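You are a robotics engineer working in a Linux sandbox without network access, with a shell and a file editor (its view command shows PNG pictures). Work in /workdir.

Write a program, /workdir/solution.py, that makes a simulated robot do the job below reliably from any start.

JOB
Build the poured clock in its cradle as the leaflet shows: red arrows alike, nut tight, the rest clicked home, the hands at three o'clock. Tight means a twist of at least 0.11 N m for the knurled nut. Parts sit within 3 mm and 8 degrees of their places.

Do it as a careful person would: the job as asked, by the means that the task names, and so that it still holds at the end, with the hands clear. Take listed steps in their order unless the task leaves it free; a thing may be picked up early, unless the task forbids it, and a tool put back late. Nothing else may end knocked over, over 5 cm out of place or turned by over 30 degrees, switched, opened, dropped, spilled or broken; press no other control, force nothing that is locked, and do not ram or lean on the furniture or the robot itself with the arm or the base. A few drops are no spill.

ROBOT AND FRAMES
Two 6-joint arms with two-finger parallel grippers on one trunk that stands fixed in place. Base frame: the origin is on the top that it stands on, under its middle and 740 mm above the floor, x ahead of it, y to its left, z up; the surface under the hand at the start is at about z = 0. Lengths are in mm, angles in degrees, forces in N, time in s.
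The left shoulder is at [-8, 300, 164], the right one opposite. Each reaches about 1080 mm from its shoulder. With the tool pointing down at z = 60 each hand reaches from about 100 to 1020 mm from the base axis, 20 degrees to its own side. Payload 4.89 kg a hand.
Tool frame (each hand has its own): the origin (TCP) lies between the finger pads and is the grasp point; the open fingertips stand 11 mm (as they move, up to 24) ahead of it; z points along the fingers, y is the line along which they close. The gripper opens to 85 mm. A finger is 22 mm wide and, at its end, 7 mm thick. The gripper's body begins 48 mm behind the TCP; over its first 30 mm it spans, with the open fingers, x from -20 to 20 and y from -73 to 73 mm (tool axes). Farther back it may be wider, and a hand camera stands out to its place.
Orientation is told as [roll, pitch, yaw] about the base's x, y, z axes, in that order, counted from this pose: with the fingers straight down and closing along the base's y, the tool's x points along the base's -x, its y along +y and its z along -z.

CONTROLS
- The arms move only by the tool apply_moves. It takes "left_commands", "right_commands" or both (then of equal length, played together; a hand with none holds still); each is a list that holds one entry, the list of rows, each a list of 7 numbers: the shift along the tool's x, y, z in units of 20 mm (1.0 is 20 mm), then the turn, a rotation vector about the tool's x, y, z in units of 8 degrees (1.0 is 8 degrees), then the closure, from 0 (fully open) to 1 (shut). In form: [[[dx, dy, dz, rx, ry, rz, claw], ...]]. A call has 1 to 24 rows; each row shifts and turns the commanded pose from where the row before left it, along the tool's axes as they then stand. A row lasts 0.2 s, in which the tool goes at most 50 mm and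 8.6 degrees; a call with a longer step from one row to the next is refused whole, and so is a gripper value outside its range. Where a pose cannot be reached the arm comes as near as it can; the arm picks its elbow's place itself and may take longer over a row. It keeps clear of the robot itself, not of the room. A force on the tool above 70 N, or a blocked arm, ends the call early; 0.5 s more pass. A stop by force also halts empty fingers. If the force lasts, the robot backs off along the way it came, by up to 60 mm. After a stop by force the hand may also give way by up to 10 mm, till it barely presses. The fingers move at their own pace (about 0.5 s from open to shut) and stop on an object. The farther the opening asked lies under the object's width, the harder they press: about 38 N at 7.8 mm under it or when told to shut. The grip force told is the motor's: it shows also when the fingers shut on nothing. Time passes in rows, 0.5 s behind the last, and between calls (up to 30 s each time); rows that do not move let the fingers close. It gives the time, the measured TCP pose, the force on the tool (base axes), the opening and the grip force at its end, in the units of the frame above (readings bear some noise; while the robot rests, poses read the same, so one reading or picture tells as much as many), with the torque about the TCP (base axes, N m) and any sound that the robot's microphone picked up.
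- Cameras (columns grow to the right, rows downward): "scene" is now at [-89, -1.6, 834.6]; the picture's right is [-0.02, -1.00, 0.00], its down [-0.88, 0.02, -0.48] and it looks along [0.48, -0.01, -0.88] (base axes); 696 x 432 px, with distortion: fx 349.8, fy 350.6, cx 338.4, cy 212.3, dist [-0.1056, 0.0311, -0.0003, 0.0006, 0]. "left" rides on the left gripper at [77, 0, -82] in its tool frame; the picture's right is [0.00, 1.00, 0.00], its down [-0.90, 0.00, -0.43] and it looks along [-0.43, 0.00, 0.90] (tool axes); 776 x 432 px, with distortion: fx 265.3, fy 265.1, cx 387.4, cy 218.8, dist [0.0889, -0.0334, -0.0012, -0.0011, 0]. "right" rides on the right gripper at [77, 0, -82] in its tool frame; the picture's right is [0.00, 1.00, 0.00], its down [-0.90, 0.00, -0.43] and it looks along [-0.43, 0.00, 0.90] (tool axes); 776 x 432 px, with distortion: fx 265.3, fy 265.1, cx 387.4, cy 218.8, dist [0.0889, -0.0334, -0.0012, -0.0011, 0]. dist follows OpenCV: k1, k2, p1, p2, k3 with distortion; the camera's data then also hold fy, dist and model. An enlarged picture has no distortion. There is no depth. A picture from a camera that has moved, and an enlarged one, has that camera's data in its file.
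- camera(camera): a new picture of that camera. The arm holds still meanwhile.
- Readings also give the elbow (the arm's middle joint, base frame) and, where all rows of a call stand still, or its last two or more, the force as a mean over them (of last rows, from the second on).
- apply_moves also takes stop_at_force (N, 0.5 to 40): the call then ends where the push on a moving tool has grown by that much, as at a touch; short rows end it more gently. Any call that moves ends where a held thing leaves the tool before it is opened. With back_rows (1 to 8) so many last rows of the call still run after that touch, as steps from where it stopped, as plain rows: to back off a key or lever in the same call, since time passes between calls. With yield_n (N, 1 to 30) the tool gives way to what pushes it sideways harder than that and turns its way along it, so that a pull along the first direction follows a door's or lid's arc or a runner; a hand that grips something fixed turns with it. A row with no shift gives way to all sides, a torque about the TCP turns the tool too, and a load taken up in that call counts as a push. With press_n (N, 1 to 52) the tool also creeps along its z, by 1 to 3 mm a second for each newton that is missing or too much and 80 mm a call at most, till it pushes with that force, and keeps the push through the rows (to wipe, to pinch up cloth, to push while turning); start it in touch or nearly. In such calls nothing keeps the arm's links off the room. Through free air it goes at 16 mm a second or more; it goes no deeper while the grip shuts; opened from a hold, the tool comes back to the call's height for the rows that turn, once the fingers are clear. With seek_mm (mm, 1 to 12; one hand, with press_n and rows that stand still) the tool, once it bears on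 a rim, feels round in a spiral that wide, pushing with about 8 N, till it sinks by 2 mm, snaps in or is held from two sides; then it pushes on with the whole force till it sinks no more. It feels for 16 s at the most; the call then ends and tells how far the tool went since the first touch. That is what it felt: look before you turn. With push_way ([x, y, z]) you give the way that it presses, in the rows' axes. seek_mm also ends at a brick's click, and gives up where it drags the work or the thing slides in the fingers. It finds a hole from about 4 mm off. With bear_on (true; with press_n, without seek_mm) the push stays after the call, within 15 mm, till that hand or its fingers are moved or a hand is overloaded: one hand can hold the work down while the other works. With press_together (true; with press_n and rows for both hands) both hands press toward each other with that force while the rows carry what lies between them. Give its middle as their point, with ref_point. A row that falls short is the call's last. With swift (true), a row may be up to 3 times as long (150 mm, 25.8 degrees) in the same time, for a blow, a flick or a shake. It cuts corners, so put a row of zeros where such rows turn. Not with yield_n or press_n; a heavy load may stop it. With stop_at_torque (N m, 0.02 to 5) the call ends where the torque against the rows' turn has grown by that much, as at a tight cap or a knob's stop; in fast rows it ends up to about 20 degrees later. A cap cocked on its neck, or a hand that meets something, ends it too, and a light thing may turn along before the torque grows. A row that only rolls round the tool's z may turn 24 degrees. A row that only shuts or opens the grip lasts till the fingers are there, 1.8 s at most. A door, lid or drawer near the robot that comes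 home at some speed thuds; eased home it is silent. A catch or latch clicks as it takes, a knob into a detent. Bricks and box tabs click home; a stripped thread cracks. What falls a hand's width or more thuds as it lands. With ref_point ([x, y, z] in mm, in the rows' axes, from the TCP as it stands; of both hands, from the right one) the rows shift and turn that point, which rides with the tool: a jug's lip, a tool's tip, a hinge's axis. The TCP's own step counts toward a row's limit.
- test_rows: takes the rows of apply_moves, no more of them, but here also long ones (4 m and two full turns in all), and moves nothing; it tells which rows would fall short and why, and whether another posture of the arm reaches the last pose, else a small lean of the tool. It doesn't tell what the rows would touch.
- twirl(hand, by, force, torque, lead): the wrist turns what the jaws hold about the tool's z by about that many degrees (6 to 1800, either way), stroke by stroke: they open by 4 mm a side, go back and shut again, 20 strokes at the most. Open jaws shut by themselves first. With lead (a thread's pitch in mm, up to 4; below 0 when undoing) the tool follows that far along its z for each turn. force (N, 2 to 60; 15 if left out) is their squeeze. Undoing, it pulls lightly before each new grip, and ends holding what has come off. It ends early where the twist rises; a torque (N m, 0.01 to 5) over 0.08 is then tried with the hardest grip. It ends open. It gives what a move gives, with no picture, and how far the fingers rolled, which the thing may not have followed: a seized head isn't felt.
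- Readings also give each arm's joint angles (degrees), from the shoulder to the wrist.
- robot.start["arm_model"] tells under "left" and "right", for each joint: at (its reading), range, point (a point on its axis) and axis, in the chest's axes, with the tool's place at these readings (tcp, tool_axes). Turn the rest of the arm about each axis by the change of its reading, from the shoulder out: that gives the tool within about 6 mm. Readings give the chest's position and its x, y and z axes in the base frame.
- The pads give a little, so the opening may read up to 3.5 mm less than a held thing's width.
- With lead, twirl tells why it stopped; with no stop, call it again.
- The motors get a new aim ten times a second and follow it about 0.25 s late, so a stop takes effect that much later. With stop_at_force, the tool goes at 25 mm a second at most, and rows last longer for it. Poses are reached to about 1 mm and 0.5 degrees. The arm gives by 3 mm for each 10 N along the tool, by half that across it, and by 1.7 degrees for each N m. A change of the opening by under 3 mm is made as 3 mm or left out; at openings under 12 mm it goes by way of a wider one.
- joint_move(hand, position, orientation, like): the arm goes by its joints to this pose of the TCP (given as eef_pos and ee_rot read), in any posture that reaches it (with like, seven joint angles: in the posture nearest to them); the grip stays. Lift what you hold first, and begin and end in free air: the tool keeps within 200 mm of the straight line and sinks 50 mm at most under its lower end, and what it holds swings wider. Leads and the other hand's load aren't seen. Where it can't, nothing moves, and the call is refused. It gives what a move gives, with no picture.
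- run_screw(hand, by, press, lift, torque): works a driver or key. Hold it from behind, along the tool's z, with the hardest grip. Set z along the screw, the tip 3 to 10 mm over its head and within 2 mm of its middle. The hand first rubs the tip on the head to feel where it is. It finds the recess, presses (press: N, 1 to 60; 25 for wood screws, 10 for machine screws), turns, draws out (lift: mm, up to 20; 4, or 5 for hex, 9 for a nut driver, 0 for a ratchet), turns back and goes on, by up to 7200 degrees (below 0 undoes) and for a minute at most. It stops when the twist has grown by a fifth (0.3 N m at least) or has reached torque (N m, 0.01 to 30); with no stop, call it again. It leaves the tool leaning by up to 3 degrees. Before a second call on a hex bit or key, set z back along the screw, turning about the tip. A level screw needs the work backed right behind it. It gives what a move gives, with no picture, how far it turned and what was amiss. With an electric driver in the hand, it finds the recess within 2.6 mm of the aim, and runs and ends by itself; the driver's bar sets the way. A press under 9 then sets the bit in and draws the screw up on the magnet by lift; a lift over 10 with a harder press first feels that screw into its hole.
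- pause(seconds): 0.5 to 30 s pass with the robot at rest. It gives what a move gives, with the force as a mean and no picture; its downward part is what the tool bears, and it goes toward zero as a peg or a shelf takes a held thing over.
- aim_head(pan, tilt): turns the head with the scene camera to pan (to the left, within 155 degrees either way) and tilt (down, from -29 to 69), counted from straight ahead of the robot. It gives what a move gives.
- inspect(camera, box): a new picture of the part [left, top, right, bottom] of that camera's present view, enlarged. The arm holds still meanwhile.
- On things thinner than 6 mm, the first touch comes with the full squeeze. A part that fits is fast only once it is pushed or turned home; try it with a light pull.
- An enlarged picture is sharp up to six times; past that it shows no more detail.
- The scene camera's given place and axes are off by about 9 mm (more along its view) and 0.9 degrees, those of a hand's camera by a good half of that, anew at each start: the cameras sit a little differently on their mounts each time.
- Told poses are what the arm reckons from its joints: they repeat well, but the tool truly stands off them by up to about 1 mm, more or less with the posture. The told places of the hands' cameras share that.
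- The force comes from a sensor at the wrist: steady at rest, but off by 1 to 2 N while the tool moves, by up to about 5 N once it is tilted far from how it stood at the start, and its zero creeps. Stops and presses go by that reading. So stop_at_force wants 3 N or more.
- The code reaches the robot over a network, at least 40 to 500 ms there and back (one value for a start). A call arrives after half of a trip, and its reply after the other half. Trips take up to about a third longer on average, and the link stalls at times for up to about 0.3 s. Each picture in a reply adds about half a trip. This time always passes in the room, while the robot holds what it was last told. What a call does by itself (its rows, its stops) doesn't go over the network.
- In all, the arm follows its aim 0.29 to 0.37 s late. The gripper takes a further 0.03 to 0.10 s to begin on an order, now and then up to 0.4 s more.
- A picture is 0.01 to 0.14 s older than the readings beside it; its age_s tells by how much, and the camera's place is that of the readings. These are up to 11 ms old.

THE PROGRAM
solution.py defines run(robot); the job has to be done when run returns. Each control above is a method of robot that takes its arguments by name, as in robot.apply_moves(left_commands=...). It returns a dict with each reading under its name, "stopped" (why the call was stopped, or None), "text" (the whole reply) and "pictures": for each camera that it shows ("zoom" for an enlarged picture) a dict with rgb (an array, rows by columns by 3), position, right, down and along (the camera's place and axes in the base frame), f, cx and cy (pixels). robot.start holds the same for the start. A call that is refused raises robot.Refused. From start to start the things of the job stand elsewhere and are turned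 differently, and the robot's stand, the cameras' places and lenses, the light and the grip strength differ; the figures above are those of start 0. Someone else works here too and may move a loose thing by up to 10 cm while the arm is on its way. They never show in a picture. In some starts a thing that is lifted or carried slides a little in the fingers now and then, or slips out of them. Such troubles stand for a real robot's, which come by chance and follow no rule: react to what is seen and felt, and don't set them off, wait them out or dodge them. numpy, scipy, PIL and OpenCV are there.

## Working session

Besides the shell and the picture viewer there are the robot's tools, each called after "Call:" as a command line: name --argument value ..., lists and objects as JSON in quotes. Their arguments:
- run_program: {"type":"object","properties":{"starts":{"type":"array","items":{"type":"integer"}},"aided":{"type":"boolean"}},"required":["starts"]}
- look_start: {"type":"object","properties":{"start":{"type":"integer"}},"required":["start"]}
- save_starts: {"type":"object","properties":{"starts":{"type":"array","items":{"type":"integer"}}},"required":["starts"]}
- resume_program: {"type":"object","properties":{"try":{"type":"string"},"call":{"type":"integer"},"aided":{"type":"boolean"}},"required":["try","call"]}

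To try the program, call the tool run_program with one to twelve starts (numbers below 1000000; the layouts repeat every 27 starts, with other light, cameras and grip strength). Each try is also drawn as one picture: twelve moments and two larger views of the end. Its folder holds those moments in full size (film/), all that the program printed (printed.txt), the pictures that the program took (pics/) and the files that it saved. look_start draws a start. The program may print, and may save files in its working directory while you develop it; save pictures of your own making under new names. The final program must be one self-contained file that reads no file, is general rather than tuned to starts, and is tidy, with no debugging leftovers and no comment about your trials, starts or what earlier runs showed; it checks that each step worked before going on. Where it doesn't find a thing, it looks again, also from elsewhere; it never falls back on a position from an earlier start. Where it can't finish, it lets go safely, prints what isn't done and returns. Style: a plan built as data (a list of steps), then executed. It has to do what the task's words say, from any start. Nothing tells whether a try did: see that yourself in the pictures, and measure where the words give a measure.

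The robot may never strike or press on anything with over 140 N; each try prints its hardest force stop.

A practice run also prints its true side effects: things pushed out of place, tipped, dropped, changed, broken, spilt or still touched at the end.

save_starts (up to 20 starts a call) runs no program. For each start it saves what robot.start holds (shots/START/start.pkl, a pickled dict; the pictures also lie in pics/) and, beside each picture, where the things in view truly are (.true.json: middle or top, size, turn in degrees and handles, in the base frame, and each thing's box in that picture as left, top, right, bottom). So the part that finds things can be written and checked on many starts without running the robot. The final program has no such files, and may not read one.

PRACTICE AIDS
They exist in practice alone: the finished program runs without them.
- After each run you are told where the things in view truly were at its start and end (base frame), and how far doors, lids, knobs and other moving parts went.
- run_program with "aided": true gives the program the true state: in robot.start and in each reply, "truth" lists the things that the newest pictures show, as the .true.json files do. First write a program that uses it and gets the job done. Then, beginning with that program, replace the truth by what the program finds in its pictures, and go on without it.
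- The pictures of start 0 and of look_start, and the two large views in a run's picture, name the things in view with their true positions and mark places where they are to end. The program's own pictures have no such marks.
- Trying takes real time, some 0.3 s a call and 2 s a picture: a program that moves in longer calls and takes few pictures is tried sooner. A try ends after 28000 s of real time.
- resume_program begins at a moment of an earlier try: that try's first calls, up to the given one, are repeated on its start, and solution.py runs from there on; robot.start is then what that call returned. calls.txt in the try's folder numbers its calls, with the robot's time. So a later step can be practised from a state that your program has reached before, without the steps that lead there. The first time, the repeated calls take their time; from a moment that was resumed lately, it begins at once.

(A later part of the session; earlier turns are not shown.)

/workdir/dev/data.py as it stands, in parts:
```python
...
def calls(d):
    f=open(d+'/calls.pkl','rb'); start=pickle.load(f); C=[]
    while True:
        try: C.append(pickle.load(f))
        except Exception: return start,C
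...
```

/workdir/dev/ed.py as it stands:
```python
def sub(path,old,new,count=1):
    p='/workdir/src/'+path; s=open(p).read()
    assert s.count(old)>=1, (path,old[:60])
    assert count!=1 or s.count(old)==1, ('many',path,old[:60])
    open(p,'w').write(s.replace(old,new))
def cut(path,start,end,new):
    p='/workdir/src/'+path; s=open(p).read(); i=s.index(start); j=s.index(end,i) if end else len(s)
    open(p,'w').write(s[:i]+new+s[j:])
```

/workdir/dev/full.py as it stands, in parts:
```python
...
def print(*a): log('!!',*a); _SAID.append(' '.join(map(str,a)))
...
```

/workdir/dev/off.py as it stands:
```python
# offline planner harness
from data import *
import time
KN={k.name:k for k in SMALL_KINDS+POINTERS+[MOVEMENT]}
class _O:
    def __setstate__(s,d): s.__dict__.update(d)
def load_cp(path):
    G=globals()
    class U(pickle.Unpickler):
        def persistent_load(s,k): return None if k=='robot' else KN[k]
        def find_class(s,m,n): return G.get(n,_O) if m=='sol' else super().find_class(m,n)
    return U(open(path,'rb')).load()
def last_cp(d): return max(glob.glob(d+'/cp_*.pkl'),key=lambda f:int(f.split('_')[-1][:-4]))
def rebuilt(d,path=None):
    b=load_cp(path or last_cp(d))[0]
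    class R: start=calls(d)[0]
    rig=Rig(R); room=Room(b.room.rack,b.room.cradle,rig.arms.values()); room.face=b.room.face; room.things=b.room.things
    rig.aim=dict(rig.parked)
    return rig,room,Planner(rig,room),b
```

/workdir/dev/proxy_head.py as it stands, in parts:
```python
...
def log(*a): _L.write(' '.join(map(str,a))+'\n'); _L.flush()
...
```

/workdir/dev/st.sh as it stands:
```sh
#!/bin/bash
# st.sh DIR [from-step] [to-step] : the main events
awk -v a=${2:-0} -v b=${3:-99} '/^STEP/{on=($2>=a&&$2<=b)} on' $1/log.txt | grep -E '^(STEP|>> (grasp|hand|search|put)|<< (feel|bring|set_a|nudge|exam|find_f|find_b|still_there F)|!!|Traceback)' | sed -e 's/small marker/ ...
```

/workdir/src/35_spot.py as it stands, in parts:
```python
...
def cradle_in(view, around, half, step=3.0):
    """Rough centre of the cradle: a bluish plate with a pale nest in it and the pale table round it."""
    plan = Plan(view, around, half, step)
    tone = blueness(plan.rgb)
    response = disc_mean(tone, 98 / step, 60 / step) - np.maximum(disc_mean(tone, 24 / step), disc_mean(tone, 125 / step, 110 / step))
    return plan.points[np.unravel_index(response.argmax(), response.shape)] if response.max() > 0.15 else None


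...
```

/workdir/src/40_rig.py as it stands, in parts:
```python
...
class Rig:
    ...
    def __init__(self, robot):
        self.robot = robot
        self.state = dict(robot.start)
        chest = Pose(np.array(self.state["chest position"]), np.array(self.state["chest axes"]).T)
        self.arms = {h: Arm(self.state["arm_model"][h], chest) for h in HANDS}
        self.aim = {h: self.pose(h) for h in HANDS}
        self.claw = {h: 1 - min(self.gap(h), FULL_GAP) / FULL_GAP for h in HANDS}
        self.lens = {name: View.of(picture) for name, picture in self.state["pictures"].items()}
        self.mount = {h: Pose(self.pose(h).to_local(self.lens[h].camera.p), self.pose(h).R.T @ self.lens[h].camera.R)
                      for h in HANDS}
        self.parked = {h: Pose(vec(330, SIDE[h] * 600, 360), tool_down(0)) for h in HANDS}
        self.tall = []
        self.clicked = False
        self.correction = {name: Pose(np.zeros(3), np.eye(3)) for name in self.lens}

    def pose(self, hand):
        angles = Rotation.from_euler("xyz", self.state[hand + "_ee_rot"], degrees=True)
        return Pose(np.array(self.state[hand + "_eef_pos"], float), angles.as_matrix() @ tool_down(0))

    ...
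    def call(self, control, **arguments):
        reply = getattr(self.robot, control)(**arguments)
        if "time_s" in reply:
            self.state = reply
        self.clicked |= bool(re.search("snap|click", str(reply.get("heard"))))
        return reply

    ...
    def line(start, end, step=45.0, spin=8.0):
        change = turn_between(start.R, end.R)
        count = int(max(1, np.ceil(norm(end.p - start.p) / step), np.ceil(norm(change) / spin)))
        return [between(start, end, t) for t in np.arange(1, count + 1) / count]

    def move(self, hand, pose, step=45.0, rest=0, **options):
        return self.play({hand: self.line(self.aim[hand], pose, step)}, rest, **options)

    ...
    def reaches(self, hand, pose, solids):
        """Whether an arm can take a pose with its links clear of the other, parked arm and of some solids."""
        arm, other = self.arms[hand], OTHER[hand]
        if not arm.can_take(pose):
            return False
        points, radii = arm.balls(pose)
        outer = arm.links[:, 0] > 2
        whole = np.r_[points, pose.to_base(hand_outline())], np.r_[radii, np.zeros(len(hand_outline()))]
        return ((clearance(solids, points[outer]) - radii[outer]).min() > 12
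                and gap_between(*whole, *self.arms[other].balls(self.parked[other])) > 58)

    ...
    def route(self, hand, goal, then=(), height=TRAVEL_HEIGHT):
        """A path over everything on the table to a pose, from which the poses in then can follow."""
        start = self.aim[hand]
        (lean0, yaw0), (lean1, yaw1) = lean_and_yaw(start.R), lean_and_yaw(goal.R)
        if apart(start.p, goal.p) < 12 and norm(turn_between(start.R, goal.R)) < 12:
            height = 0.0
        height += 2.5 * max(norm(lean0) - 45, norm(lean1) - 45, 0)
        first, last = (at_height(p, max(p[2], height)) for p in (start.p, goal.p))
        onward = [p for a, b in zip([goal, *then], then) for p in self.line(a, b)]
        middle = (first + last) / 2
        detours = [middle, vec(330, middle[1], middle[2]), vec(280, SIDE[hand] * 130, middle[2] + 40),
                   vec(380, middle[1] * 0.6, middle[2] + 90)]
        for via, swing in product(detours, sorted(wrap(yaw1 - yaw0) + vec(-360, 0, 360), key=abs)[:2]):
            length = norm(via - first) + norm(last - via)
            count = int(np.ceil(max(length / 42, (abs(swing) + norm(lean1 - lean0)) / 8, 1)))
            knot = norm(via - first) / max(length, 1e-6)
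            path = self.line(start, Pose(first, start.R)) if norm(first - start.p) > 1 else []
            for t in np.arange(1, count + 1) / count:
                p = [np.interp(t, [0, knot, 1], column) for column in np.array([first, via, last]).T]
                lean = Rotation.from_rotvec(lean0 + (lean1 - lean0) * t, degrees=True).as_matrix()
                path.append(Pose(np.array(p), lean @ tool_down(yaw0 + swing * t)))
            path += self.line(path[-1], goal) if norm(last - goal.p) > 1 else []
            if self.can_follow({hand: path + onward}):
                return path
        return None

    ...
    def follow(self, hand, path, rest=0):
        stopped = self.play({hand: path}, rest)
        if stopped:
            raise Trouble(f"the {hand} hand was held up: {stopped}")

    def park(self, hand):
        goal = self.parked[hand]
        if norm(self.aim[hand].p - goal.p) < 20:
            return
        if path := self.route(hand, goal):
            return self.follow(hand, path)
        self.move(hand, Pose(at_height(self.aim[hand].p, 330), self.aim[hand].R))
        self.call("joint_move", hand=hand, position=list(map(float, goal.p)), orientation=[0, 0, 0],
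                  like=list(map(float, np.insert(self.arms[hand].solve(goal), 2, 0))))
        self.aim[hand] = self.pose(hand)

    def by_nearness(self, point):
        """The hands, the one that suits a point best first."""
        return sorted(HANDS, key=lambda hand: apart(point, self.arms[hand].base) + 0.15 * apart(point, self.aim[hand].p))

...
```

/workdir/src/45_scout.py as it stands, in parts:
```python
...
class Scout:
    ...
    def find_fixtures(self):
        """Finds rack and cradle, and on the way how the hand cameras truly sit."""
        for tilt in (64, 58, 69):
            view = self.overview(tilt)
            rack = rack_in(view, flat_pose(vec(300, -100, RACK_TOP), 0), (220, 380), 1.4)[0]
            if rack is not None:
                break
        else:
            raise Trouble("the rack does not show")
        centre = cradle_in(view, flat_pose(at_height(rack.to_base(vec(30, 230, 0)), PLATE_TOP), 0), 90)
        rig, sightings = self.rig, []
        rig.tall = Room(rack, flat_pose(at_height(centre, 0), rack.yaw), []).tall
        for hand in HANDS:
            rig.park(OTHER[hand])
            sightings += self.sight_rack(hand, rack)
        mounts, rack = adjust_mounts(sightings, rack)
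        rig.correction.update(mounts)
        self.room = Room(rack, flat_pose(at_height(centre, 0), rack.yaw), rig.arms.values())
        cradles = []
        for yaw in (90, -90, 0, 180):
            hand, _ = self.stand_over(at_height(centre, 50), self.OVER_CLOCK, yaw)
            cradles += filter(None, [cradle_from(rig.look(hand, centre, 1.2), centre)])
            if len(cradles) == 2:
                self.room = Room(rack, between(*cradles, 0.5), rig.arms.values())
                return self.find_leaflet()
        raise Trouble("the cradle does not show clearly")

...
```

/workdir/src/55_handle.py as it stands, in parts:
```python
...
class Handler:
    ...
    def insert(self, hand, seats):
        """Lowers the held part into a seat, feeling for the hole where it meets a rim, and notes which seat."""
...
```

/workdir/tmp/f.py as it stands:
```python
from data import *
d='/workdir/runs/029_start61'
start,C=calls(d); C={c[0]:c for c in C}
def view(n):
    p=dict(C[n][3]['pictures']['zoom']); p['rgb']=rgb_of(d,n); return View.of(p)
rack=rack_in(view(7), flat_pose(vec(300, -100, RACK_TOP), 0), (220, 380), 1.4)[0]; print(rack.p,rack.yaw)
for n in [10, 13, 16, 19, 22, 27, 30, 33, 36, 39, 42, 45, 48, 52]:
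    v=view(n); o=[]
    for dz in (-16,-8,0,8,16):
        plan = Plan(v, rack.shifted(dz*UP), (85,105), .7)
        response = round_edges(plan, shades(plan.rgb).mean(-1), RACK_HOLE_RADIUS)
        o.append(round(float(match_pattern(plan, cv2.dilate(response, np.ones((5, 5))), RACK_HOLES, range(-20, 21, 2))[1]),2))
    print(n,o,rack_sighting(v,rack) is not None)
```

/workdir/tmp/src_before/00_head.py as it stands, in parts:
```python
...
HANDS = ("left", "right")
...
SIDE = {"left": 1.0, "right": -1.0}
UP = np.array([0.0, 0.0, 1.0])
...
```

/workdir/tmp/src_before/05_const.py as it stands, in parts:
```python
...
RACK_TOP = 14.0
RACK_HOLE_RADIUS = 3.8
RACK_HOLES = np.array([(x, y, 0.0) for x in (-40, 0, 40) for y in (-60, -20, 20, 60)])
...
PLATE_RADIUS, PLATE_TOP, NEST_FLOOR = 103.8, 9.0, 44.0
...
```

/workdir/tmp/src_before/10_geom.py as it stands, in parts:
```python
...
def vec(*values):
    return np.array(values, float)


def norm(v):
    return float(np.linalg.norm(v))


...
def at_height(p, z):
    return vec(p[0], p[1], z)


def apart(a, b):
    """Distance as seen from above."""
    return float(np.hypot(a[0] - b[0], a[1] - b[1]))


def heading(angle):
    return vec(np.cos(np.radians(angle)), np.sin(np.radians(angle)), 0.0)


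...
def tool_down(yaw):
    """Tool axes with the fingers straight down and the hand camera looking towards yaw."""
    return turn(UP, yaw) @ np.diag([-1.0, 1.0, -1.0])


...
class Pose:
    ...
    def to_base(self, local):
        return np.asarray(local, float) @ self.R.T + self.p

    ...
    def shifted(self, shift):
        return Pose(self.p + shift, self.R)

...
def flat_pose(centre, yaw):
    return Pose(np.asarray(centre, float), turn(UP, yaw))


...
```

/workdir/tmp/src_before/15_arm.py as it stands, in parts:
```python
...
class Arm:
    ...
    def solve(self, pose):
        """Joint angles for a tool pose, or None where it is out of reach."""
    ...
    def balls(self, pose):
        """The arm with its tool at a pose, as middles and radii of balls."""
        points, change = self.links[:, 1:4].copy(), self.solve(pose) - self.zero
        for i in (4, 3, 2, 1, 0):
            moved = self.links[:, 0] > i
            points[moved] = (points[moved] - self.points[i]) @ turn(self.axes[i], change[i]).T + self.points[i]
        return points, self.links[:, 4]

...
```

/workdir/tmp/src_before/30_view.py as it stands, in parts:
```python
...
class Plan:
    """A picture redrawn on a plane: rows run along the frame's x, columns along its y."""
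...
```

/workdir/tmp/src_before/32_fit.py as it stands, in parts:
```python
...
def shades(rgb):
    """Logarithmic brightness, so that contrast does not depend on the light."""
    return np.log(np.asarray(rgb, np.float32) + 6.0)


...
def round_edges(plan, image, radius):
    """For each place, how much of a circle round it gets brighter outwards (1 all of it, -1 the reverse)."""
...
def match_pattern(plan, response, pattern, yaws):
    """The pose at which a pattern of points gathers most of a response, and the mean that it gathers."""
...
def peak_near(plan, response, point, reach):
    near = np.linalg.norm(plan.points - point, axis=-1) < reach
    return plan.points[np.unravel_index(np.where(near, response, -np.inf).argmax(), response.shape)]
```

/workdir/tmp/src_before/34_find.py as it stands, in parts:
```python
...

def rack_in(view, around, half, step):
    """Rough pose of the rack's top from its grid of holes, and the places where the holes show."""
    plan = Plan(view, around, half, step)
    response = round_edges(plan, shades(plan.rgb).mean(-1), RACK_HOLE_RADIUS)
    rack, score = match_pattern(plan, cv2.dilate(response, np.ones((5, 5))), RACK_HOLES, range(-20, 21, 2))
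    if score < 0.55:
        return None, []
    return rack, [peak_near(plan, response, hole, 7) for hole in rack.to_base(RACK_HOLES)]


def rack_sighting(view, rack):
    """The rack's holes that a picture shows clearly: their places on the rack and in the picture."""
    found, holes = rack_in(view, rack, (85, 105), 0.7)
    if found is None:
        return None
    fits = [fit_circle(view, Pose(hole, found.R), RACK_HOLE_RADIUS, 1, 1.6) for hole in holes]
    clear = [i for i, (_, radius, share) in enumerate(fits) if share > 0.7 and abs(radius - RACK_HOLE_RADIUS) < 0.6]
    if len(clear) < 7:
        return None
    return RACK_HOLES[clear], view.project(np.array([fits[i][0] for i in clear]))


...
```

```bash
cd /workdir/dev; cat > ../tmp/e.py <<'E'
from ed import *
cut('34_find.py','def rack_in(','def rack_sighting','''def rack_in(view, around, half, step):
    """Rough pose of the rack's top from its grid of holes, and the places where the holes show.

    A camera that sits off along its view makes the rack seem higher or lower, so several heights are tried.
    """
    matches = []
    for rise in (0, 9, -9, 18, -18):
        plan = Plan(view, around.shifted(rise * UP), half, step)
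        response = round_edges(plan, shades(plan.rgb).mean(-1), RACK_HOLE_RADIUS)
        matches.append((*match_pattern(plan, cv2.dilate(response, np.ones((5, 5))), RACK_HOLES, range(-20, 21, 2)), plan, response))
        if matches[-1][1] > 0.75:
            break
    rack, score, plan, response = max(matches, key=lambda match: match[1])
    if score < 0.55:
        return None, []
    return rack, [peak_near(plan, response, hole, 7) for hole in rack.to_base(RACK_HOLES)]


''')
sub('45_scout.py','''        centre = cradle_in(view, flat_pose(at_height(rack.to_base(vec(30, 230, 0)), PLATE_TOP), 0), 90)
''','''        rack = Pose(at_height(rack.p, RACK_TOP), rack.R)
        centre = cradle_in(view, flat_pose(at_height(rack.to_base(vec(30, 230, 0)), PLATE_TOP), 0), 90)
''')
sub('40_rig.py','''        self.parked = {h: Pose(vec(330, SIDE[h] * 600, 360), tool_down(0)) for h in HANDS}
''','''        self.lay_by = {h: [Pose(at_height(arm.base + 440 * heading(SIDE[h] * angle), min(330 + 3 * angle, 550)), tool_down(0))
                           for angle in range(25, 116, 5)] for h, arm in self.arms.items()}
''')
sub('40_rig.py','''    def pose(self, hand):
''','''    def parked(self, hand):
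        """Whether an arm is at the end of its lay-by: swung outwards, where it leaves the table to the other."""
        return norm(self.aim[hand].p - self.lay_by[hand][-1].p) < 20

    def pose(self, hand):
''')
sub('40_rig.py','''self.arms[other].balls(self.parked[other])''','''self.arms[other].balls(self.lay_by[other][-1])''')
sub('40_rig.py','''        start = self.aim[hand]
        (lean0''','''        way_out = self.lay_by[hand][::-1] if self.parked(hand) else []
        start = [self.aim[hand], *way_out][-1]
        (lean0''')
sub('40_rig.py','''            path = self.line(start, Pose(first, start.R)) if norm(first - start.p) > 1 else []
''','''            path = way_out + (self.line(start, Pose(first, start.R)) if norm(first - start.p) > 1 else [])
''')
cut('40_rig.py','    def park(','    def by_nearness','''    def park(self, hand):
        if self.parked(hand):
            return
        gate, *onward = self.lay_by[hand]
        if not (path := self.route(hand, gate, onward)):
            self.move(hand, Pose(at_height(self.aim[hand].p, gate.p[2]), self.aim[hand].R))
            self.call("joint_move", hand=hand, position=list(map(float, gate.p)), orientation=[0, 0, 0],
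                      like=list(map(float, np.insert(self.arms[hand].solve(gate), 2, 0))))
            self.aim[hand], path = self.pose(hand), [gate]
        self.follow(hand, path + onward)

''')
sub('40_rig.py','''apart(point, self.arms[hand].base) + 0.15 * apart(point, self.aim[hand].p))''','''apart(point, self.arms[hand].base) + 70 * self.parked(hand))''')
E
./py ../tmp/e.py; sed -i 's/rig.aim=dict(rig.parked)/rig.aim={h:rig.lay_by[h][-1] for h in HANDS}/' off.py; grep -n "parked" ../src/*.py full.py spy.py x1.py | cut -c1-150; ./py ../tmp/f.py | cut -c1-60 | awk '{print $1,$NF}' | tr '\n' ' '; cat full.py x1.py
```

```text
../src/40_rig.py:22:    def parked(self, hand):
../src/40_rig.py:113:        """Whether an arm can take a pose with its links clear of the other, parked arm and of some solids."""
../src/40_rig.py:144:        way_out = self.lay_by[hand][::-1] if self.parked(hand) else []
../src/40_rig.py:181:        if self.parked(hand):
../src/40_rig.py:193:        return sorted(HANDS, key=lambda hand: apart(point, self.arms[hand].base) + 70 * self.parked(hand))
[ 0.0 10 True 13 True 16 True 19 True 22 True 27 True 30 True 33 True 36 True 39 True 42 True 45 True 48 True 52 True # ---- dev wrapper: checkpoints before each step, resuming, notes in the log
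import sys as _sys, types as _types, io as _io
_mod=_types.ModuleType('sol'); _sys.modules['sol']=_mod
for _n,_c in list(globals().items()):
    if isinstance(_c,type) and _c.__module__==Pose.__module__ or isinstance(_c,type) and _c.__module__=='sol': _c.__module__='sol'; setattr(_mod,_n,_c)
    elif isinstance(_c,type) and _n in ('Arm Kind Solid Thing Room View Plan Patch Blob Sweep Rig Scout Hold Grip Planner Seats Handler Builder').split(): _c.__module__='sol'; setattr(_mod,_n,_c)
def _ids(): return {k.name:k for k in SMALL_KINDS+[HOUR_HAND,MINUTE_HAND,MOVEMENT]}
def save_state(b,i):
    r=b.rig.robot
    class P(_pk.Pickler):
        def persistent_id(s,o): return 'robot' if o is r else o.name if isinstance(o,Kind) else None
    with open(f'cp_{r.n}.pkl','wb') as f: P(f).dump((b,i,r.n))
def load_state(robot,path):
    class U(_pk.Unpickler):
        def persistent_load(s,k): return robot if k=='robot' else _ids()[k]
    b,i,robot.n=U(open(path,'rb')).load(); return b,i
def _wrap(cls,name,show=lambda *a,**k:'',out=None):
    f=getattr(cls,name)
    def g(self,*a,**k):
        t0=_time.time(); log('>>',name,show(*a,**k)); r=f(self,*a,**k)
        if out: log('<<',name,out(r),f'{_time.time()-t0:.0f}s')
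        return r
    setattr(cls,name,g)
def _t(t,*a,**k): return t and f'{t.kind.name} {_r(t.middle)} t{t.tilt:.0f} b{bearing(t.pose.R[:,2]) if t.tilt>9 else t.pose.yaw:.0f} fit{t.fit:.2f}'
_wrap(Scout,'examine',_t,_t); _wrap(Scout,'search',lambda k:k.name); _wrap(Scout,'still_there',out=str); _wrap(Scout,'find_face',out=lambda f:f'{_r(f.p)} {f.yaw:.1f}')
_wrap(Handler,'grasp',lambda h,t,g:f'{h} {_t(t)} w{g.hold.width:.1f} gap{g.gap:.0f} skew{g.hold.cost:.1f} lean{lean_of(-g.pose.R[:,2]):.0f} held{_r(g.held.p)} at{_r(g.pose.p)}')
for _n in ('set_aside','work_free','nudge'): _wrap(Handler,_n,_t,str)
for _n in ('hand_over','put_down'): _wrap(Handler,_n,str)
_wrap(Handler,'bring_over',out=lambda p:_r(p[0].p)); _wrap(Scout,'find_blade',out=str); _wrap(Scout,'find_face_by_markers',out=lambda f:f'{_r(f.p)} {f.yaw:.1f}'); _wrap(Scout,'find_leaflet',out=str); _wrap(Builder,'feel_top',out=lambda r:f'{r[1]:.1f}')
_wrap(Scout,'find_socket',lambda h,p:_r(p),_r)
_print=print
def print(*a): log('!!',*a); _SAID.append(' '.join(map(str,a)))
_SAID=[]
def run(robot):
    global print
    cfg=dict(resume=None,stop=99,patch=None); cfg.update(globals().get('CFG',{}))
    b,i=load_state(robot,cfg['resume']) if cfg['resume'] else (Builder(robot),0)
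    if cfg['patch']: cfg['patch'](b)
    try:
        for i in range(i,min(len(PLAN),cfg['stop'])):
            robot.cap=_time.time()+cfg.get('cap',900); save_state(b,i); log('STEP',i,robot.n,PLAN[i].words,f'real{_time.time()-robot.t0:.0f} cpu{_time.process_time():.0f}')
            if not carry_out(b,PLAN[i]): _SAID.append(f'GAVE UP at {i}'); break
        else: save_state(b,i+1); _SAID.append('DONE')
        robot.cap=1e18
        if b.room and i>3:
            c=at_height(b.room.cradle.p,75); h,_=b.scout.stand_over(c,[vec(45,0,150)]); snap(b.rig,'end',h,c,1.4); b.stand_back()
    finally:
        print=_print; print(' | '.join(s.split(': ')[-1][:45] for s in _SAID)[-200:])
def truth(robot,name):
    return [t for t in robot.known.values() if t['name']==name]
def snap(rig,tag,cam,point=None,zoom=1.0):
    v=rig.look(cam,point,zoom); log('SNAP',tag,rig.robot.n)
    cv2.imwrite(f'snap_{rig.robot.n:03d}_{tag}.jpg',v.rgb[:,:,::-1])
    _pk.dump((v.rgb,v.camera.p,v.camera.R,v.focal,v.centre,{h:(rig.pose(h).p,rig.pose(h).R,rig.gap(h)) for h in HANDS}),open(f'snap_{rig.robot.n:03d}_{tag}.pkl','wb'))
    return v
```

```bash
cd /workdir; W=130 dev/st.sh runs/029_start75 10 10 | head -48; echo; W=130 dev/st.sh runs/029_start60 10 10 | head -30
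```

```text
STEP 10 509 click lg 4 of 4 home real1341 cpu119
ex lg [149.8 120.1 8.5] t1 b7 fit0.87 16s
<< still_there False 1s
ex None 14s
!! the lg is no longer where it was
ex lg [119.7 189.7 8.2] t180 b-3 fit0.85 9s
>> grasp left lg [119.7 189.7 8.2] t180 b-3 fit0.85 w18.0 gap27 skew0.0 lean12 held[-3.1 -0.0 17.1] at[120.2 189.6 26.8]
>> put_down left
<< set_aside True 33s
ex None 19s
ex lg [142.7 117.6 8.4] t179 b145 fit0.86 12s
>> grasp left lg [142.7 117.6 8.4] t179 b145 fit0.86 w18.0 gap27 skew0.0 lean0 held[-0.0 -0.0 16.2] at[142.7 117.6 25.9]
>> put_down left
<< set_aside True 26s
ex None 23s
ex lg [117.3 -82.7 8.6] t179 b96 fit0.85 9s
>> grasp right lg [117.3 -82.7 8.6] t179 b96 fit0.85 w18.0 gap27 skew0.0 lean0 held[-0.0 -0.0 16.2] at[117.3 -82.6 26.1]
>> put_down right
<< set_aside True 24s
ex lg [116.9 -79.8 8.3] t179 b155 fit0.81 11s
>> grasp right lg [116.9 -79.8 8.3] t179 b155 fit0.81 w18.0 gap27 skew0.0 lean0 held[-0.1 -0.0 16.2] at[116.8 -79.8 25.7]
>> put_down right
<< set_aside True 31s
ex None 13s
ex lg [166.8 -142.6 8.4] t179 b4 fit0.82 7s
>> grasp right lg [166.8 -142.6 8.4] t179 b4 fit0.82 w18.0 gap27 skew0.0 lean0 held[0.0 -0.0 16.2] at[166.8 -142.6 25.9]
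>> put_down right
<< set_aside True 25s
ex None 16s
ex lg [147.1 -141.7 8.5] t179 b161 fit0.83 9s
>> grasp right lg [147.1 -141.7 8.5] t179 b161 fit0.83 w18.0 gap27 skew0.0 lean0 held[-0.1 -0.0 16.2] at[147.0 -141.7 26.0]
>> put_down right
<< set_aside True 25s
ex None 8s
ex lg [147.1 -138.0 7.9] t179 b147 fit0.83 6s
>> grasp right lg [147.1 -138.0 7.9] t179 b147 fit0.83 w18.0 gap27 skew0.0 lean0 held[-0.0 -0.0 16.2] at[147.1 -138.0 25.3]
>> put_down right
<< set_aside True 27s
ex lg [143.8 -141.1 4.6] t40 b70 fit0.73 11s
>> grasp right lg [143.8 -141.1 4.6] t40 b70 fit0.73 w18.0 gap27 skew0.0 lean36 held[-1.7 -0.0 27.4] at[148.6 -128.0 26.8]
<< bring_over [231.0 64.4 69.0] 10s
<< feel_top 6.6 4s
!! the lg is not in its seat
>> search lg
ex cap [320.2 -279.3 5.4] t0 b1 fit0.89 17s
ex other kit's cap [403.7 -454.9 6.4] t0 b1 fit0.86 12s
ex other kit's cap [308.0 -454.7 6.5] t0 b-1 fit0.85 14s
ex other kit's cap [355.7 -455.0 6.6] t0 b-1 fit0.86 12s

STEP 10 458 click lg 4 of 4 home real1310 cpu111
ex lg [240.1 -56.3 8.9] t179 b37 fit0.83 11s
>> grasp right lg [240.1 -56.3 8.9] t179 b37 fit0.83 w18.0 gap27 skew0.0 lean0 held[0.0 0.0 16.2] at[240.1 -56.2 26.3]
>> put_down right
<< set_aside True 29s
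ex None 17s
ex lg [170.0 -119.3 8.9] t179 b53 fit0.85 8s
>> grasp right lg [170.0 -119.3 8.9] t179 b53 fit0.85 w18.0 gap27 skew0.0 lean0 held[0.0 -0.0 16.2] at[170.0 -119.2 26.4]
>> put_down right
<< set_aside True 29s
ex None 16s
ex lg [149.5 -118.7 8.1] t179 b-172 fit0.85 10s
>> grasp right lg [149.5 -118.7 8.1] t179 b-172 fit0.85 w18.0 gap27 skew0.0 lean0 held[-0.0 0.0 16.2] at[149.5 -118.7 25.5]
>> put_down right
<< set_aside True 33s
ex None 17s
ex lg [145.0 -123.0 8.6] t179 b145 fit0.85 9s
>> grasp right lg [145.0 -123.0 8.6] t179 b145 fit0.85 w18.0 gap27 skew0.0 lean0 held[-0.0 -0.0 16.2] at[145.0 -123.0 26.0]
>> put_down right
<< set_aside True 33s
ex lg [144.6 -119.2 6.4] t31 b43 fit0.63 16s
>> grasp right lg [144.6 -119.2 6.4] t31 b43 fit0.63 w18.0 gap27 skew0.0 lean24 held[3.5 -0.0 27.4] at[154.5 -109.8 28.9]
!! the fingers did not get hold of the lg
ex lg [144.4 -118.6 8.6] t180 b-112 fit0.85 10s
>> grasp right lg [144.4 -118.6 8.6] t180 b-112 fit0.85 w18.0 gap27 skew0.0 lean0 held[-0.0 0.0 16.2] at[144.4 -118.6 26.1]
>> put_down right
<< set_aside True 31s
ex None 26s
ex lg [147.6 -117.9 8.4] t180 b172 fit0.85 9s
>> grasp right lg [147.6 -117.9 8.4] t180 b172 fit0.85 w18.0 gap27 skew0.0 lean0 held[-0.0 -0.0 16.2] at[147.6 -117.9 25.9]
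```

```bash
cd /workdir; cat src/35_spot.py | sed -n 60,245p; cat dev/idv.py
```

```text
    return float(blade.mean()) if white.max() > ground + 0.25 and 20 < len(blade) < 65 else None


# ---------------------------------------------------------------- finding the loose parts

LEAST_FIT = {SMALL: 0.42, HOUR_HAND: 0.38, MINUTE_HAND: 0.38, MOVEMENT: 0.42, WASHER: 0.66}


def covered(plan, view, solids, margin):
    """Where solids stand in front of a plan's plane."""
    mask = np.zeros(plan.seen.shape, np.uint8)
    for solid in solids:
        corners = solid.corners
        corners[:, 2] = np.minimum(corners[:, 2], view.camera.p[2] - 20)
        pixels = plan.pixel(view.on_level(corners, plan.frame.p[2]))[:, ::-1]
        cv2.fillConvexPoly(mask, cv2.convexHull(pixels.round().astype(np.int32)), 1)
    return cv2.distanceTransform(1 - mask, cv2.DIST_L2, 3) <= margin / plan.step


def standing_out(tones):
    """From 0 to 1: how much each place differs from nearly all of a ring round it, as a part does and an edge does not."""
    distances = []
    for dx, dy, _ in circle(15, 24):
        shifted = cv2.warpAffine(tones, np.float32([[1, 0, dx], [0, 1, dy]]), tones.shape[1::-1], borderMode=cv2.BORDER_REPLICATE)
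        distances.append(((tones - shifted) ** 2).sum(-1))
    return cv2.medianBlur(np.minimum(np.sqrt(np.partition(distances, 4, axis=0)[4]), 0.3), 5) / 0.3


@dataclass
class Blob:
    """Something that may be a part: where its line of sight passes, what it could be, and along which way it lies."""

    point: np.ndarray
    kinds: list
    yaws: list = None


class Sweep:
    """A picture searched, over the table or over the face, for places that have the size and the colour of a part."""

    def __init__(self, view, centre, walls):
        self.view = view
        self.plan = Plan(view, flat_pose(centre + 8 * UP, 0), 260, 1.2)
        self.free = (cv2.erode(self.plan.seen.astype(np.uint8), np.ones((7, 7))) > 0) & ~covered(self.plan, view, walls, 2)
        self.tones = tones_of(self.plan.rgb)
        self.black = self.unusual = np.zeros(self.free.shape, np.float32)

    def against(self, ground):
        """Brightness, yellowness and redness over those of some ground."""
        return np.moveaxis(self.tones - np.median(self.tones[ground if ground.any() else self.plan.seen], 0), -1, 0)

    @classmethod
    def of_table(cls, view, centre, room, own):
        sweep = cls(view, at_height(centre, 0), room.walls + own)
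        bright, yellow, red = sweep.against(sweep.free & ~covered(sweep.plan, view, room.stands, 5))
        pale = (yellow > -0.9) & (bright > -0.5) & ((yellow < -0.18) & (red < -0.02) | (bright > 0.12))
        sweep.black = np.float32((bright < -0.18) & (yellow < -0.3))
        sweep.unusual = standing_out(sweep.tones) * (pale | (yellow > 0.3))
        return sweep

    @classmethod
    def of_face(cls, view, room, own):
        rings = [Solid.rod(room.face, x, y, RING_RADIUS - 2, -1, 0) for x, y, _ in SOCKETS]
        sweep = cls(view, room.face.p, [solid for thing in room.fitted for solid in thing.solids] + rings + own)
        sweep.free &= covered(sweep.plan, view, room.disc, 0)
        sweep.unusual = np.clip((sweep.against(sweep.free)[1] - 0.9) / 0.3, 0, 1)
        return sweep

    def peak(self, response, least):
        cell = np.unravel_index(response.argmax(), response.shape)
        return cell if response[cell] > least else None

    def misses(self, thing):
        """Whether a part's place is in plain sight and empty."""
        spot = self.view.on_level(thing.middle, self.plan.frame.p[2])
        near = np.linalg.norm(self.plan.points - spot, axis=-1) < min(thing.kind.reach, 20)
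        signs = self.black if thing.kind is MOVEMENT else self.unusual
        return (-12 < thing.foot - self.plan.frame.p[2] < 20 and apart(spot, self.plan.frame.p) < 200
                and self.free[near].all() and signs[near].mean() < 0.15)

    def hide(self, solids):
        self.free &= ~covered(self.plan, self.view, solids, 3)

    def blobs(self):
        """Yields, for one place after the other, the blobs that it could belong to."""
        boxes = disc_mean(self.black * self.free, 22, 6) - disc_mean(self.black, 50, 42)
        while (cell := self.peak(boxes, 0.5)) is not None:
            yield [Blob(self.plan.points[cell], [MOVEMENT])]
            boxes *= self.away_from(cell) > 60
        untried = np.ones(self.free.shape, bool)
        while (cell := self.peak(untried * self.strength(), 0.5)) is not None:
            yield self.long_blob(cell) + [Blob(self.plan.points[cell], SMALL_KINDS)]
            untried &= self.away_from(cell) > 14

    def away_from(self, cell):
        return np.linalg.norm(self.plan.points - self.plan.points[cell], axis=-1)

    def strength(self):
        unusual = np.float32(self.unusual * self.free)
        return disc_mean(unusual, 4.5) + 0.1 * disc_mean(unusual, 8)

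    def long_blob(self, cell):
        """The pale stretch that a place belongs to, if it is as long and as narrow as a hand of the clock."""
        near = self.away_from(cell) < 7
        alike = np.linalg.norm(self.tones - np.percentile(self.tones[near], (80, 30, 30), axis=0).diagonal(), axis=-1) < 0.25
        labels = cv2.connectedComponents(alike.astype(np.uint8))[1]
        points = self.plan.points[labels == np.bincount(labels[near], alike[near]).argmax()]
        axes = np.linalg.eigh(np.cov(points.T, bias=True))[1].T
        along = points @ axes[2]
        if not 50 < np.ptp(along) < 105 or np.ptp(points @ axes[1]) > 26:
            return []
        yaws = bearing(axes[2]) + np.add.outer((0, 180), np.arange(-6, 7, 3)).ravel()
        return [Blob(points[[along.argmin(), along.argmax()]].mean(0), POINTERS, yaws)]


def supported(room, kind, pose, view):
    """The poses along a part's line of sight in which it rests on a floor."""
    middle, points = pose.to_base(kind.middle), pose.to_base(kind.points)
    foot, poses = points[:, 2].min(), []
    for floor in room.floors:
        shift = view.on_level(middle, middle[2] + floor.top - foot) - middle
        low = points[points[:, 2] < foot + 1] + shift
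        low = np.concatenate([low, (low + low.mean(0)) / 2, [low.mean(0)]])
        if floor.distance(low).min() < 1.5 and clearance(room.floors, points + shift).min() > -3:
            if not any(abs(other.p[2] - pose.p[2] - shift[2]) < 0.1 for other in poses):
                poses.append(pose.shifted(shift))
    return poses


def identify(room, views, blob):
    """The part that fits a blob best in pictures from one or more places; None if no part fits well."""
    spot = views[0].on_level(blob.point, room.level(blob.point) + 6) - 6 * UP
    reach = max(kind.reach for kind in blob.kinds) + 11
    scale = max(1.0, reach / 36)
    rough = [Patch(view, spot + 6 * UP, reach + 4 * i, 0.5 * scale) for i, view in enumerate(views)]
    gold = max(patch.gold for patch in rough)
    guesses = []
    for kind in room.still_loose(blob.kinds):
        if kind.colour == "gold" and gold < 0.04 or kind.colour == "silver" and gold > 0.25:
            continue
        for tilt in kind.tilts:
            yaws = yaws_of(kind, tilt) if blob.yaws is None else blob.yaws
            fits = [slide_to_fit(kind, resting(kind, tilt, yaw, spot), rough[0], 8 * scale ** 2) for yaw in yaws]
            for _, pose in sorted(fits, key=lambda fit: -fit[0])[:3]:
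                guesses += [(fit_of(kind, on, rough) - unlikeliness(kind, tilt), kind, tilt, on)
                            for on in supported(room, kind, pose, views[0])]
    guesses = sorted(guesses, key=lambda guess: -guess[0])[:6]
    things = []
    for _, kind, tilt, pose in guesses:
        fine = [Patch(view, pose.to_base(kind.middle), reach - 3, 0.28 * scale) for view in views]
        fit, pose = refine(kind, pose, fine, slack_of(kind, tilt, len(views)))
        thing = Thing(kind, pose, fit - unlikeliness(kind, tilt) / len(views), len(views) > 1)
        if abs(thing.tilt - tilt) < 20 and any(in_plain_sight(room, thing, view) and right_length(thing, view) for view in views):
            things.append(thing)
    best = max(things, key=lambda thing: thing.fit, default=None)
    return best if best and best.fit > LEAST_FIT.get(best.kind, 0.62) else None


def in_plain_sight(room, thing, view):
    """Whether a picture shows all of a part, and not the red arrow or a stand's edge that looks like a washer."""
    edge_on = thing.kind is WASHER and unit(thing.pose.to_local(view.camera.p))[2] < 0.5
    arrow = redness(view.sample(thing.middle[None, None])).max() > 0.7
    return view.shows(thing.pose.to_base(thing.kind.points)).all() and not (edge_on or arrow or room.hidden(view.camera.p, thing.middle[None]))


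def right_length(thing, view):
    """Whether a blade ends where it should: only that of the minute hand goes on to 65 mm from the hub."""
    if thing.kind not in POINTERS:
        return True
    line = thing.pose.to_base(np.outer(np.arange(30, 65), heading(0)) + 2 * UP)
    tones = tones_of(view.sample(line[None]))[0]
    return view.shows(line).all() and (norm(tones[:10].mean(0) - tones[-10:].mean(0)) < 0.2) == (thing.kind is MINUTE_HAND)


def unlikeliness(kind, tilt):
    """What is taken off the fit of an attitude in which a part seldom comes to rest."""
    return 0.0 if tilt == kind.tilts[0] or kind is WASHER else 0.07 if tilt % 90 else 0.04


def slack_of(kind, tilt, views):
    leaning = 8 if tilt % 90 else 4 if kind.symmetry == 1 and views > 1 else 1
    return vec(5, 5, 0.3 if leaning == 1 else 1, leaning, leaning, 30)


# idv.py DIR x y : pictures of identify calls near a point, with the best outline
from data import *
def recs(d): return pickle.load(open(d+'/ident.pkl','rb'))
def views_of(d,r): return [View(rgb_of(d,n),Pose(p,R),f,c,np.zeros(5)) for n,p,R,f,c in r['views']]
KN={k.name:k for k in SMALL_KINDS+[HOUR_HAND,MINUTE_HAND,MOVEMENT]}
def room_of(d,r):
    st=calls(d)[0]; chest=Pose(np.array(st['chest position']),np.array(st['chest axes']).T)
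    room=Room(Pose(*r['rack']),Pose(*r['cradle']),[Arm(st['arm_model'][h],chest) for h in HANDS]); room.face=r['face'] and Pose(*r['face']); return room
if __name__=='__main__':
    d='/workdir/runs/'+sys.argv[1]; p=vec(*map(float,sys.argv[2:5])); ims=[];lab=[]
    for r in recs(d):
        if apart(r['point'],p)<12:
            for v in views_of(d,r):
                ims.append(Patch(v,p,30,0.25).view.rgb); lab.append(f"{len(r['views'])} {r['out'] and round(r['out'][3],2)}")
    montage(ims[:15],5,labels=lab)
```

```bash
cd /workdir; grep -n -A32 "grasp right large marker \[143.8" runs/029_start75/log.txt | cut -c1-150; W=100 dev/st.sh runs/029_start75 10 10 | tail -n +49 | head -30; dev/py idv.py 029_start75 144 -141 6
```

```text
1091:>> grasp right large marker [143.8 -141.1 4.6] t40 b70 fit0.73 w18.0 gap27 skew0.0 lean36 held[-1.7 -0.0 27.4] at[148.6 -128.0 26.8]
1092-744 apply t=1270.9 {'stop_at_force': 4.0} R9 p[148.2 -128.3 25.7] r[0.0 36.3 70.0] F[0.0 -0.2 0.2] g26.5/0 
1093-745 apply t=1272.0  R1 p[148.5 -128.2 26.0] r[0.1 36.3 70.0] F[-0.1 -0.3 0.3] g17.9/41 
1094-746 apply t=1273.6  R4 p[148.9 -127.9 51.3] r[0.0 36.3 70.0] F[0.2 -0.6 -0.9] g17.9/40 
1095->> bring_over 
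1096-747 test_ t=  every row is in reach
1097-748 apply t=1278.5  R20 p[226.8 64.5 132.5] r[0.0 -3.8 -0.4] F[-0.4 0.9 0.4] g17.9/41 
1098->> find_socket [229.8 64.4 69.0]
1099-749 inspe t= {'camera': 'right'} 
1100-<< find_socket [231.0 64.4 69.0] 1s
1101-750 apply t=1280.7  R5 p[228.2 64.0 107.8] r[0.0 -3.8 -0.4] F[-0.2 1.1 -0.1] g17.9/41 
1102-751 apply t=1282.1  R3 p[227.2 64.9 107.8] r[0.0 -3.8 -0.4] F[-0.0 0.8 -0.0] g17.9/41 
1103-752 apply t=1283.5  R3 p[227.6 63.8 108.3] r[0.0 -4.3 0.1] F[-0.7 0.6 0.1] g17.9/41 
1104-<< bring_over [231.0 64.4 69.0] 10s
1105-753 apply t=1285.1 {'stop_at_force': 4.0} R5 p[227.8 64.1 101.1] r[0.0 -4.3 0.1] F[-0.9 0.8 1.1] g17.9/41 stopped in row 5 (right hand): the forc
1106-754 apply t=1302.5 {'press_n': 9, 'push_way': [0.07044410916732304, 5.058619345003425e-17, 0.9975157279379717], 'seek_mm': 4} R4 p[228.7 62.7 99.
1107-755 apply t=1303.6 {'stop_at_force': 4.0} R3 p[228.3 62.0 99.8] r[0.2 -4.3 0.0] F[0.9 2.1 1.3] g17.9/41 stopped in row 3 (right hand): the force 
1108-756 apply t=1305.9 {'press_n': 14, 'push_way': [0.08174677560309443, -0.005131971290775181, 0.9966399187014173]} R8 p[227.4 62.0 99.9] r[-0.3 -4.
1109-757 apply t=1307.7 {'press_n': 3, 'push_way': [0.06975647374412529, 0.005223209286684864, 0.9975503758986474]} R5 p[227.0 62.0 99.8] r[-0.3 -3.8 
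1110-758 apply t=1308.9  R1 p[226.8 61.7 98.0] r[-0.3 -3.8 0.0] F[0.0 0.3 0.3] g26.5/0 
1111-759 apply t=1310.4  R4 p[226.8 61.4 133.4] r[-0.3 -3.8 0.0] F[-0.6 0.5 -0.8] g26.5/0 
1112->> feel_top 
1113-760 test_ t=  every row is in reach
1114-761 apply t=1311.7  R1 p[226.8 61.5 133.4] r[-0.3 -3.8 0.0] F[-0.6 0.6 -1.0] g0.0/34 
1115-762 apply t=1313.1  R3 p[231.3 64.2 114.3] r[0.2 -0.3 0.0] F[0.4 0.8 -0.4] g0.0/33 
1116-763 apply t=1314.6 {'stop_at_force': 4.0} R5 p[231.3 64.5 109.3] r[0.2 -0.3 0.0] F[-0.2 1.0 0.9] g0.0/33 stopped in row 4 (right hand): the force
1117-<< feel_top 6.6 4s
1118-764 apply t=1316.4  R5 p[231.2 64.2 154.2] r[0.2 -0.3 0.0] F[-0.4 0.4 -0.1] g0.0/33 
1119->> feel_top 
1120-765 test_ t=  every row is in reach
1121-766 apply t=1317.5  R1 p[231.2 64.2 154.1] r[0.2 -0.3 0.0] F[-0.4 0.6 -0.2] g0.0/32 
1122-767 apply t=1318.8  R3 p[230.3 64.5 114.7] r[-0.3 0.2 0.0] F[0.0 0.8 -0.3] g0.0/33 
1123-768 apply t=1320.3 {'stop_at_force': 4.0} R5 p[230.2 64.6 109.3] r[-0.3 0.2 0.0] F[-0.1 0.1 1.5] g0.0/33 stopped in row 4 (right hand): the force
ex other kit's cap [260.1 -454.9 6.7] t0 b1 fit0.82 15s
ex lg [232.8 62.2 77.3] t179 b96 fit0.74 19s
ex lg [232.5 62.3 77.4] t179 b113 fit0.75 10s
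>> grasp left lg [232.5 62.3 77.4] t179 b113 fit0.75 w18.0 gap27 skew0.0 lean0 held[-0.0 -0.0 16.2] 
>> put_down left
<< set_aside True 35s
ex lg [116.4 -98.7 4.8] t34 b90 fit0.68 22s
>> grasp right lg [116.4 -98.7 4.8] t34 b90 fit0.68 w18.0 gap27 skew0.0 lean0 held[2.3 0.0 21.5] at[
>> put_down right
<< set_aside True 34s
ex lg [123.8 -99.7 8.5] t179 b135 fit0.82 11s
>> grasp right lg [123.8 -99.7 8.5] t179 b135 fit0.82 w18.0 gap27 skew0.0 lean0 held[-0.0 -0.0 16.2]
>> put_down right
<< set_aside True 34s
ex None 27s
ex lg [147.6 -138.8 8.4] t180 b-149 fit0.85 11s
>> grasp right lg [147.6 -138.8 8.4] t180 b-149 fit0.85 w18.0 gap27 skew0.0 lean0 held[-0.0 0.0 16.2
>> put_down right
<< set_aside True 35s
>> search lg
Traceback (most recent call last):
```

View /workdir/tmp/a.png

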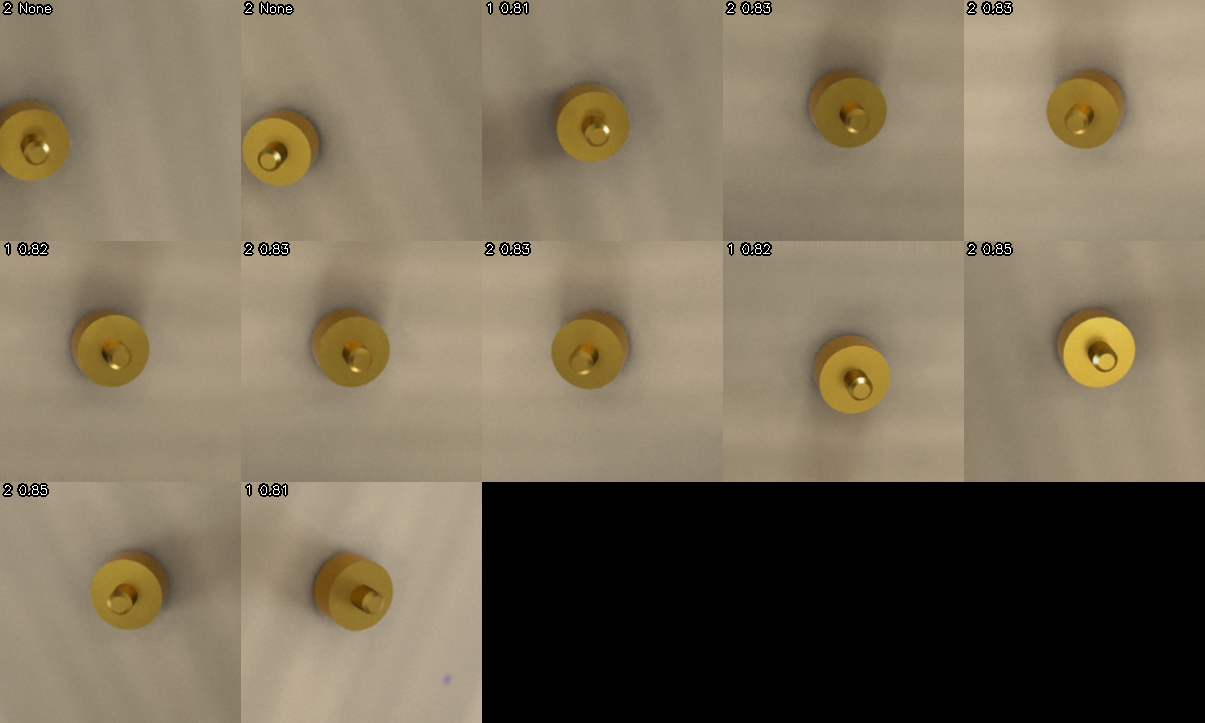

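```bash
cd /workdir; for s in 58 59 62 60 57; do echo "== $s"; grep -B4 -A0 -E "^!!.*(slipped|no longer in the fingers)" runs/029_start$s/log.txt | grep -v test_ | cut -c1-175 | head -16; done; python3 - <<'E'
import re
for s in (58,59,62):
    t=open(f'/workdir/runs/029_start{s}/calls.txt').read()
    print(s,len(re.findall('>> grasp',open(f'/workdir/runs/029_start{s}/log.txt').read())))
E
```

```text
== 58
<< still_there True 1s
>> grasp right washer [408.5 -221.0 11.9] t35 b-91 fit0.82 w24.0 gap33 skew0.0 lean36 held[1.0 0.0 24.8] at[408.3 -233.9 31.3]
308 apply t=422.2 {'stop_at_force': 4.0} R9 p[408.0 -234.4 31.5] r[0.3 -35.9 88.7] F[-1.6 -1.4 -1.0] g33.6/0 
309 apply t=424.0  R1 p[407.2 -235.7 33.4] r[-0.4 -36.0 89.0] F[-2.7 -3.9 3.8] g20.8/0 stopped in row 1 (right hand): the held thing left the tool; the commanded pose is now t
!! put the washer on the shaft: a part slipped out of the fingers
--
653 apply t=1119.6  R4 p[184.8 -80.2 50.6] r[-0.1 0.1 -3.8] F[-0.4 -0.6 -0.8] g6.0/37 
>> hand_over right
655 apply t=1123.3  R23 p[290.4 -116.2 144.6] r[16.7 -26.2 56.1] F[-1.6 -0.8 -0.5] g0.0/31 heard: thud|stopped in row 16 (right hand): the held thing left the tool; the comman
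!! click small marker 2 of 8 home: a part slipped out of the fingers
== 59
905 apply t=1486.5  L4 p[445.0 100.0 50.4] r[-0.2 -0.1 -1.0] F[-0.9 1.0 0.0] g5.7/31 
>> hand_over left
907 apply t=1488.4  L23 p[430.8 107.4 144.7] r[-5.8 -1.3 -12.6] F[-0.4 0.4 1.2] g0.0/27 stopped in row 6 (left hand): the held thing left the tool; the commanded pose is now t
!! click small marker 6 of 8 home: a part slipped out of the fingers
--
1016 apply t=1670.7  R4 p[213.5 -125.9 50.4] r[0.1 -0.2 102.9] F[0.8 0.4 -0.3] g5.7/32 
>> hand_over right
1018 apply t=1675.6  R24 p[289.7 -189.5 144.8] r[26.3 5.7 -11.6] F[1.1 0.2 -0.2] g0.0/27 heard: thud|stopped in row 22 (right hand): the held thing left the tool; the commande
!! click small marker 7 of 8 home: a part slipped out of the fingers
--
1067 apply t=1752.3  R4 p[198.7 -124.9 50.0] r[-0.3 -0.1 91.4] F[1.1 0.5 0.0] g5.9/32 
>> hand_over right
1069 apply t=1753.9  R24 p[203.1 -128.7 145.5] r[-0.1 -1.5 85.5] F[0.7 -0.1 0.9] g0.0/25 stopped in row 5 (right hand): the held thing left the tool; the commanded pose is now
!! click small marker 7 of 8 home: a part slipped out of the fingers
== 62
176 apply t=283.1  L4 p[201.5 54.6 46.1] r[0.0 -0.1 17.2] F[0.2 0.1 -1.0] g56.0/40 
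>> bring_over 
178 apply t=286.9  L20 p[285.6 85.3 144.4] r[-0.4 -0.6 -39.6] F[-0.1 0.4 -0.3] g0.0/31 heard: thud|stopped in row 11 (left hand): the held thing left the tool; the commanded p
!! lay the movement in the nest: a part slipped out of the fingers
== 60
== 57
58 22
59 39
62 1
```

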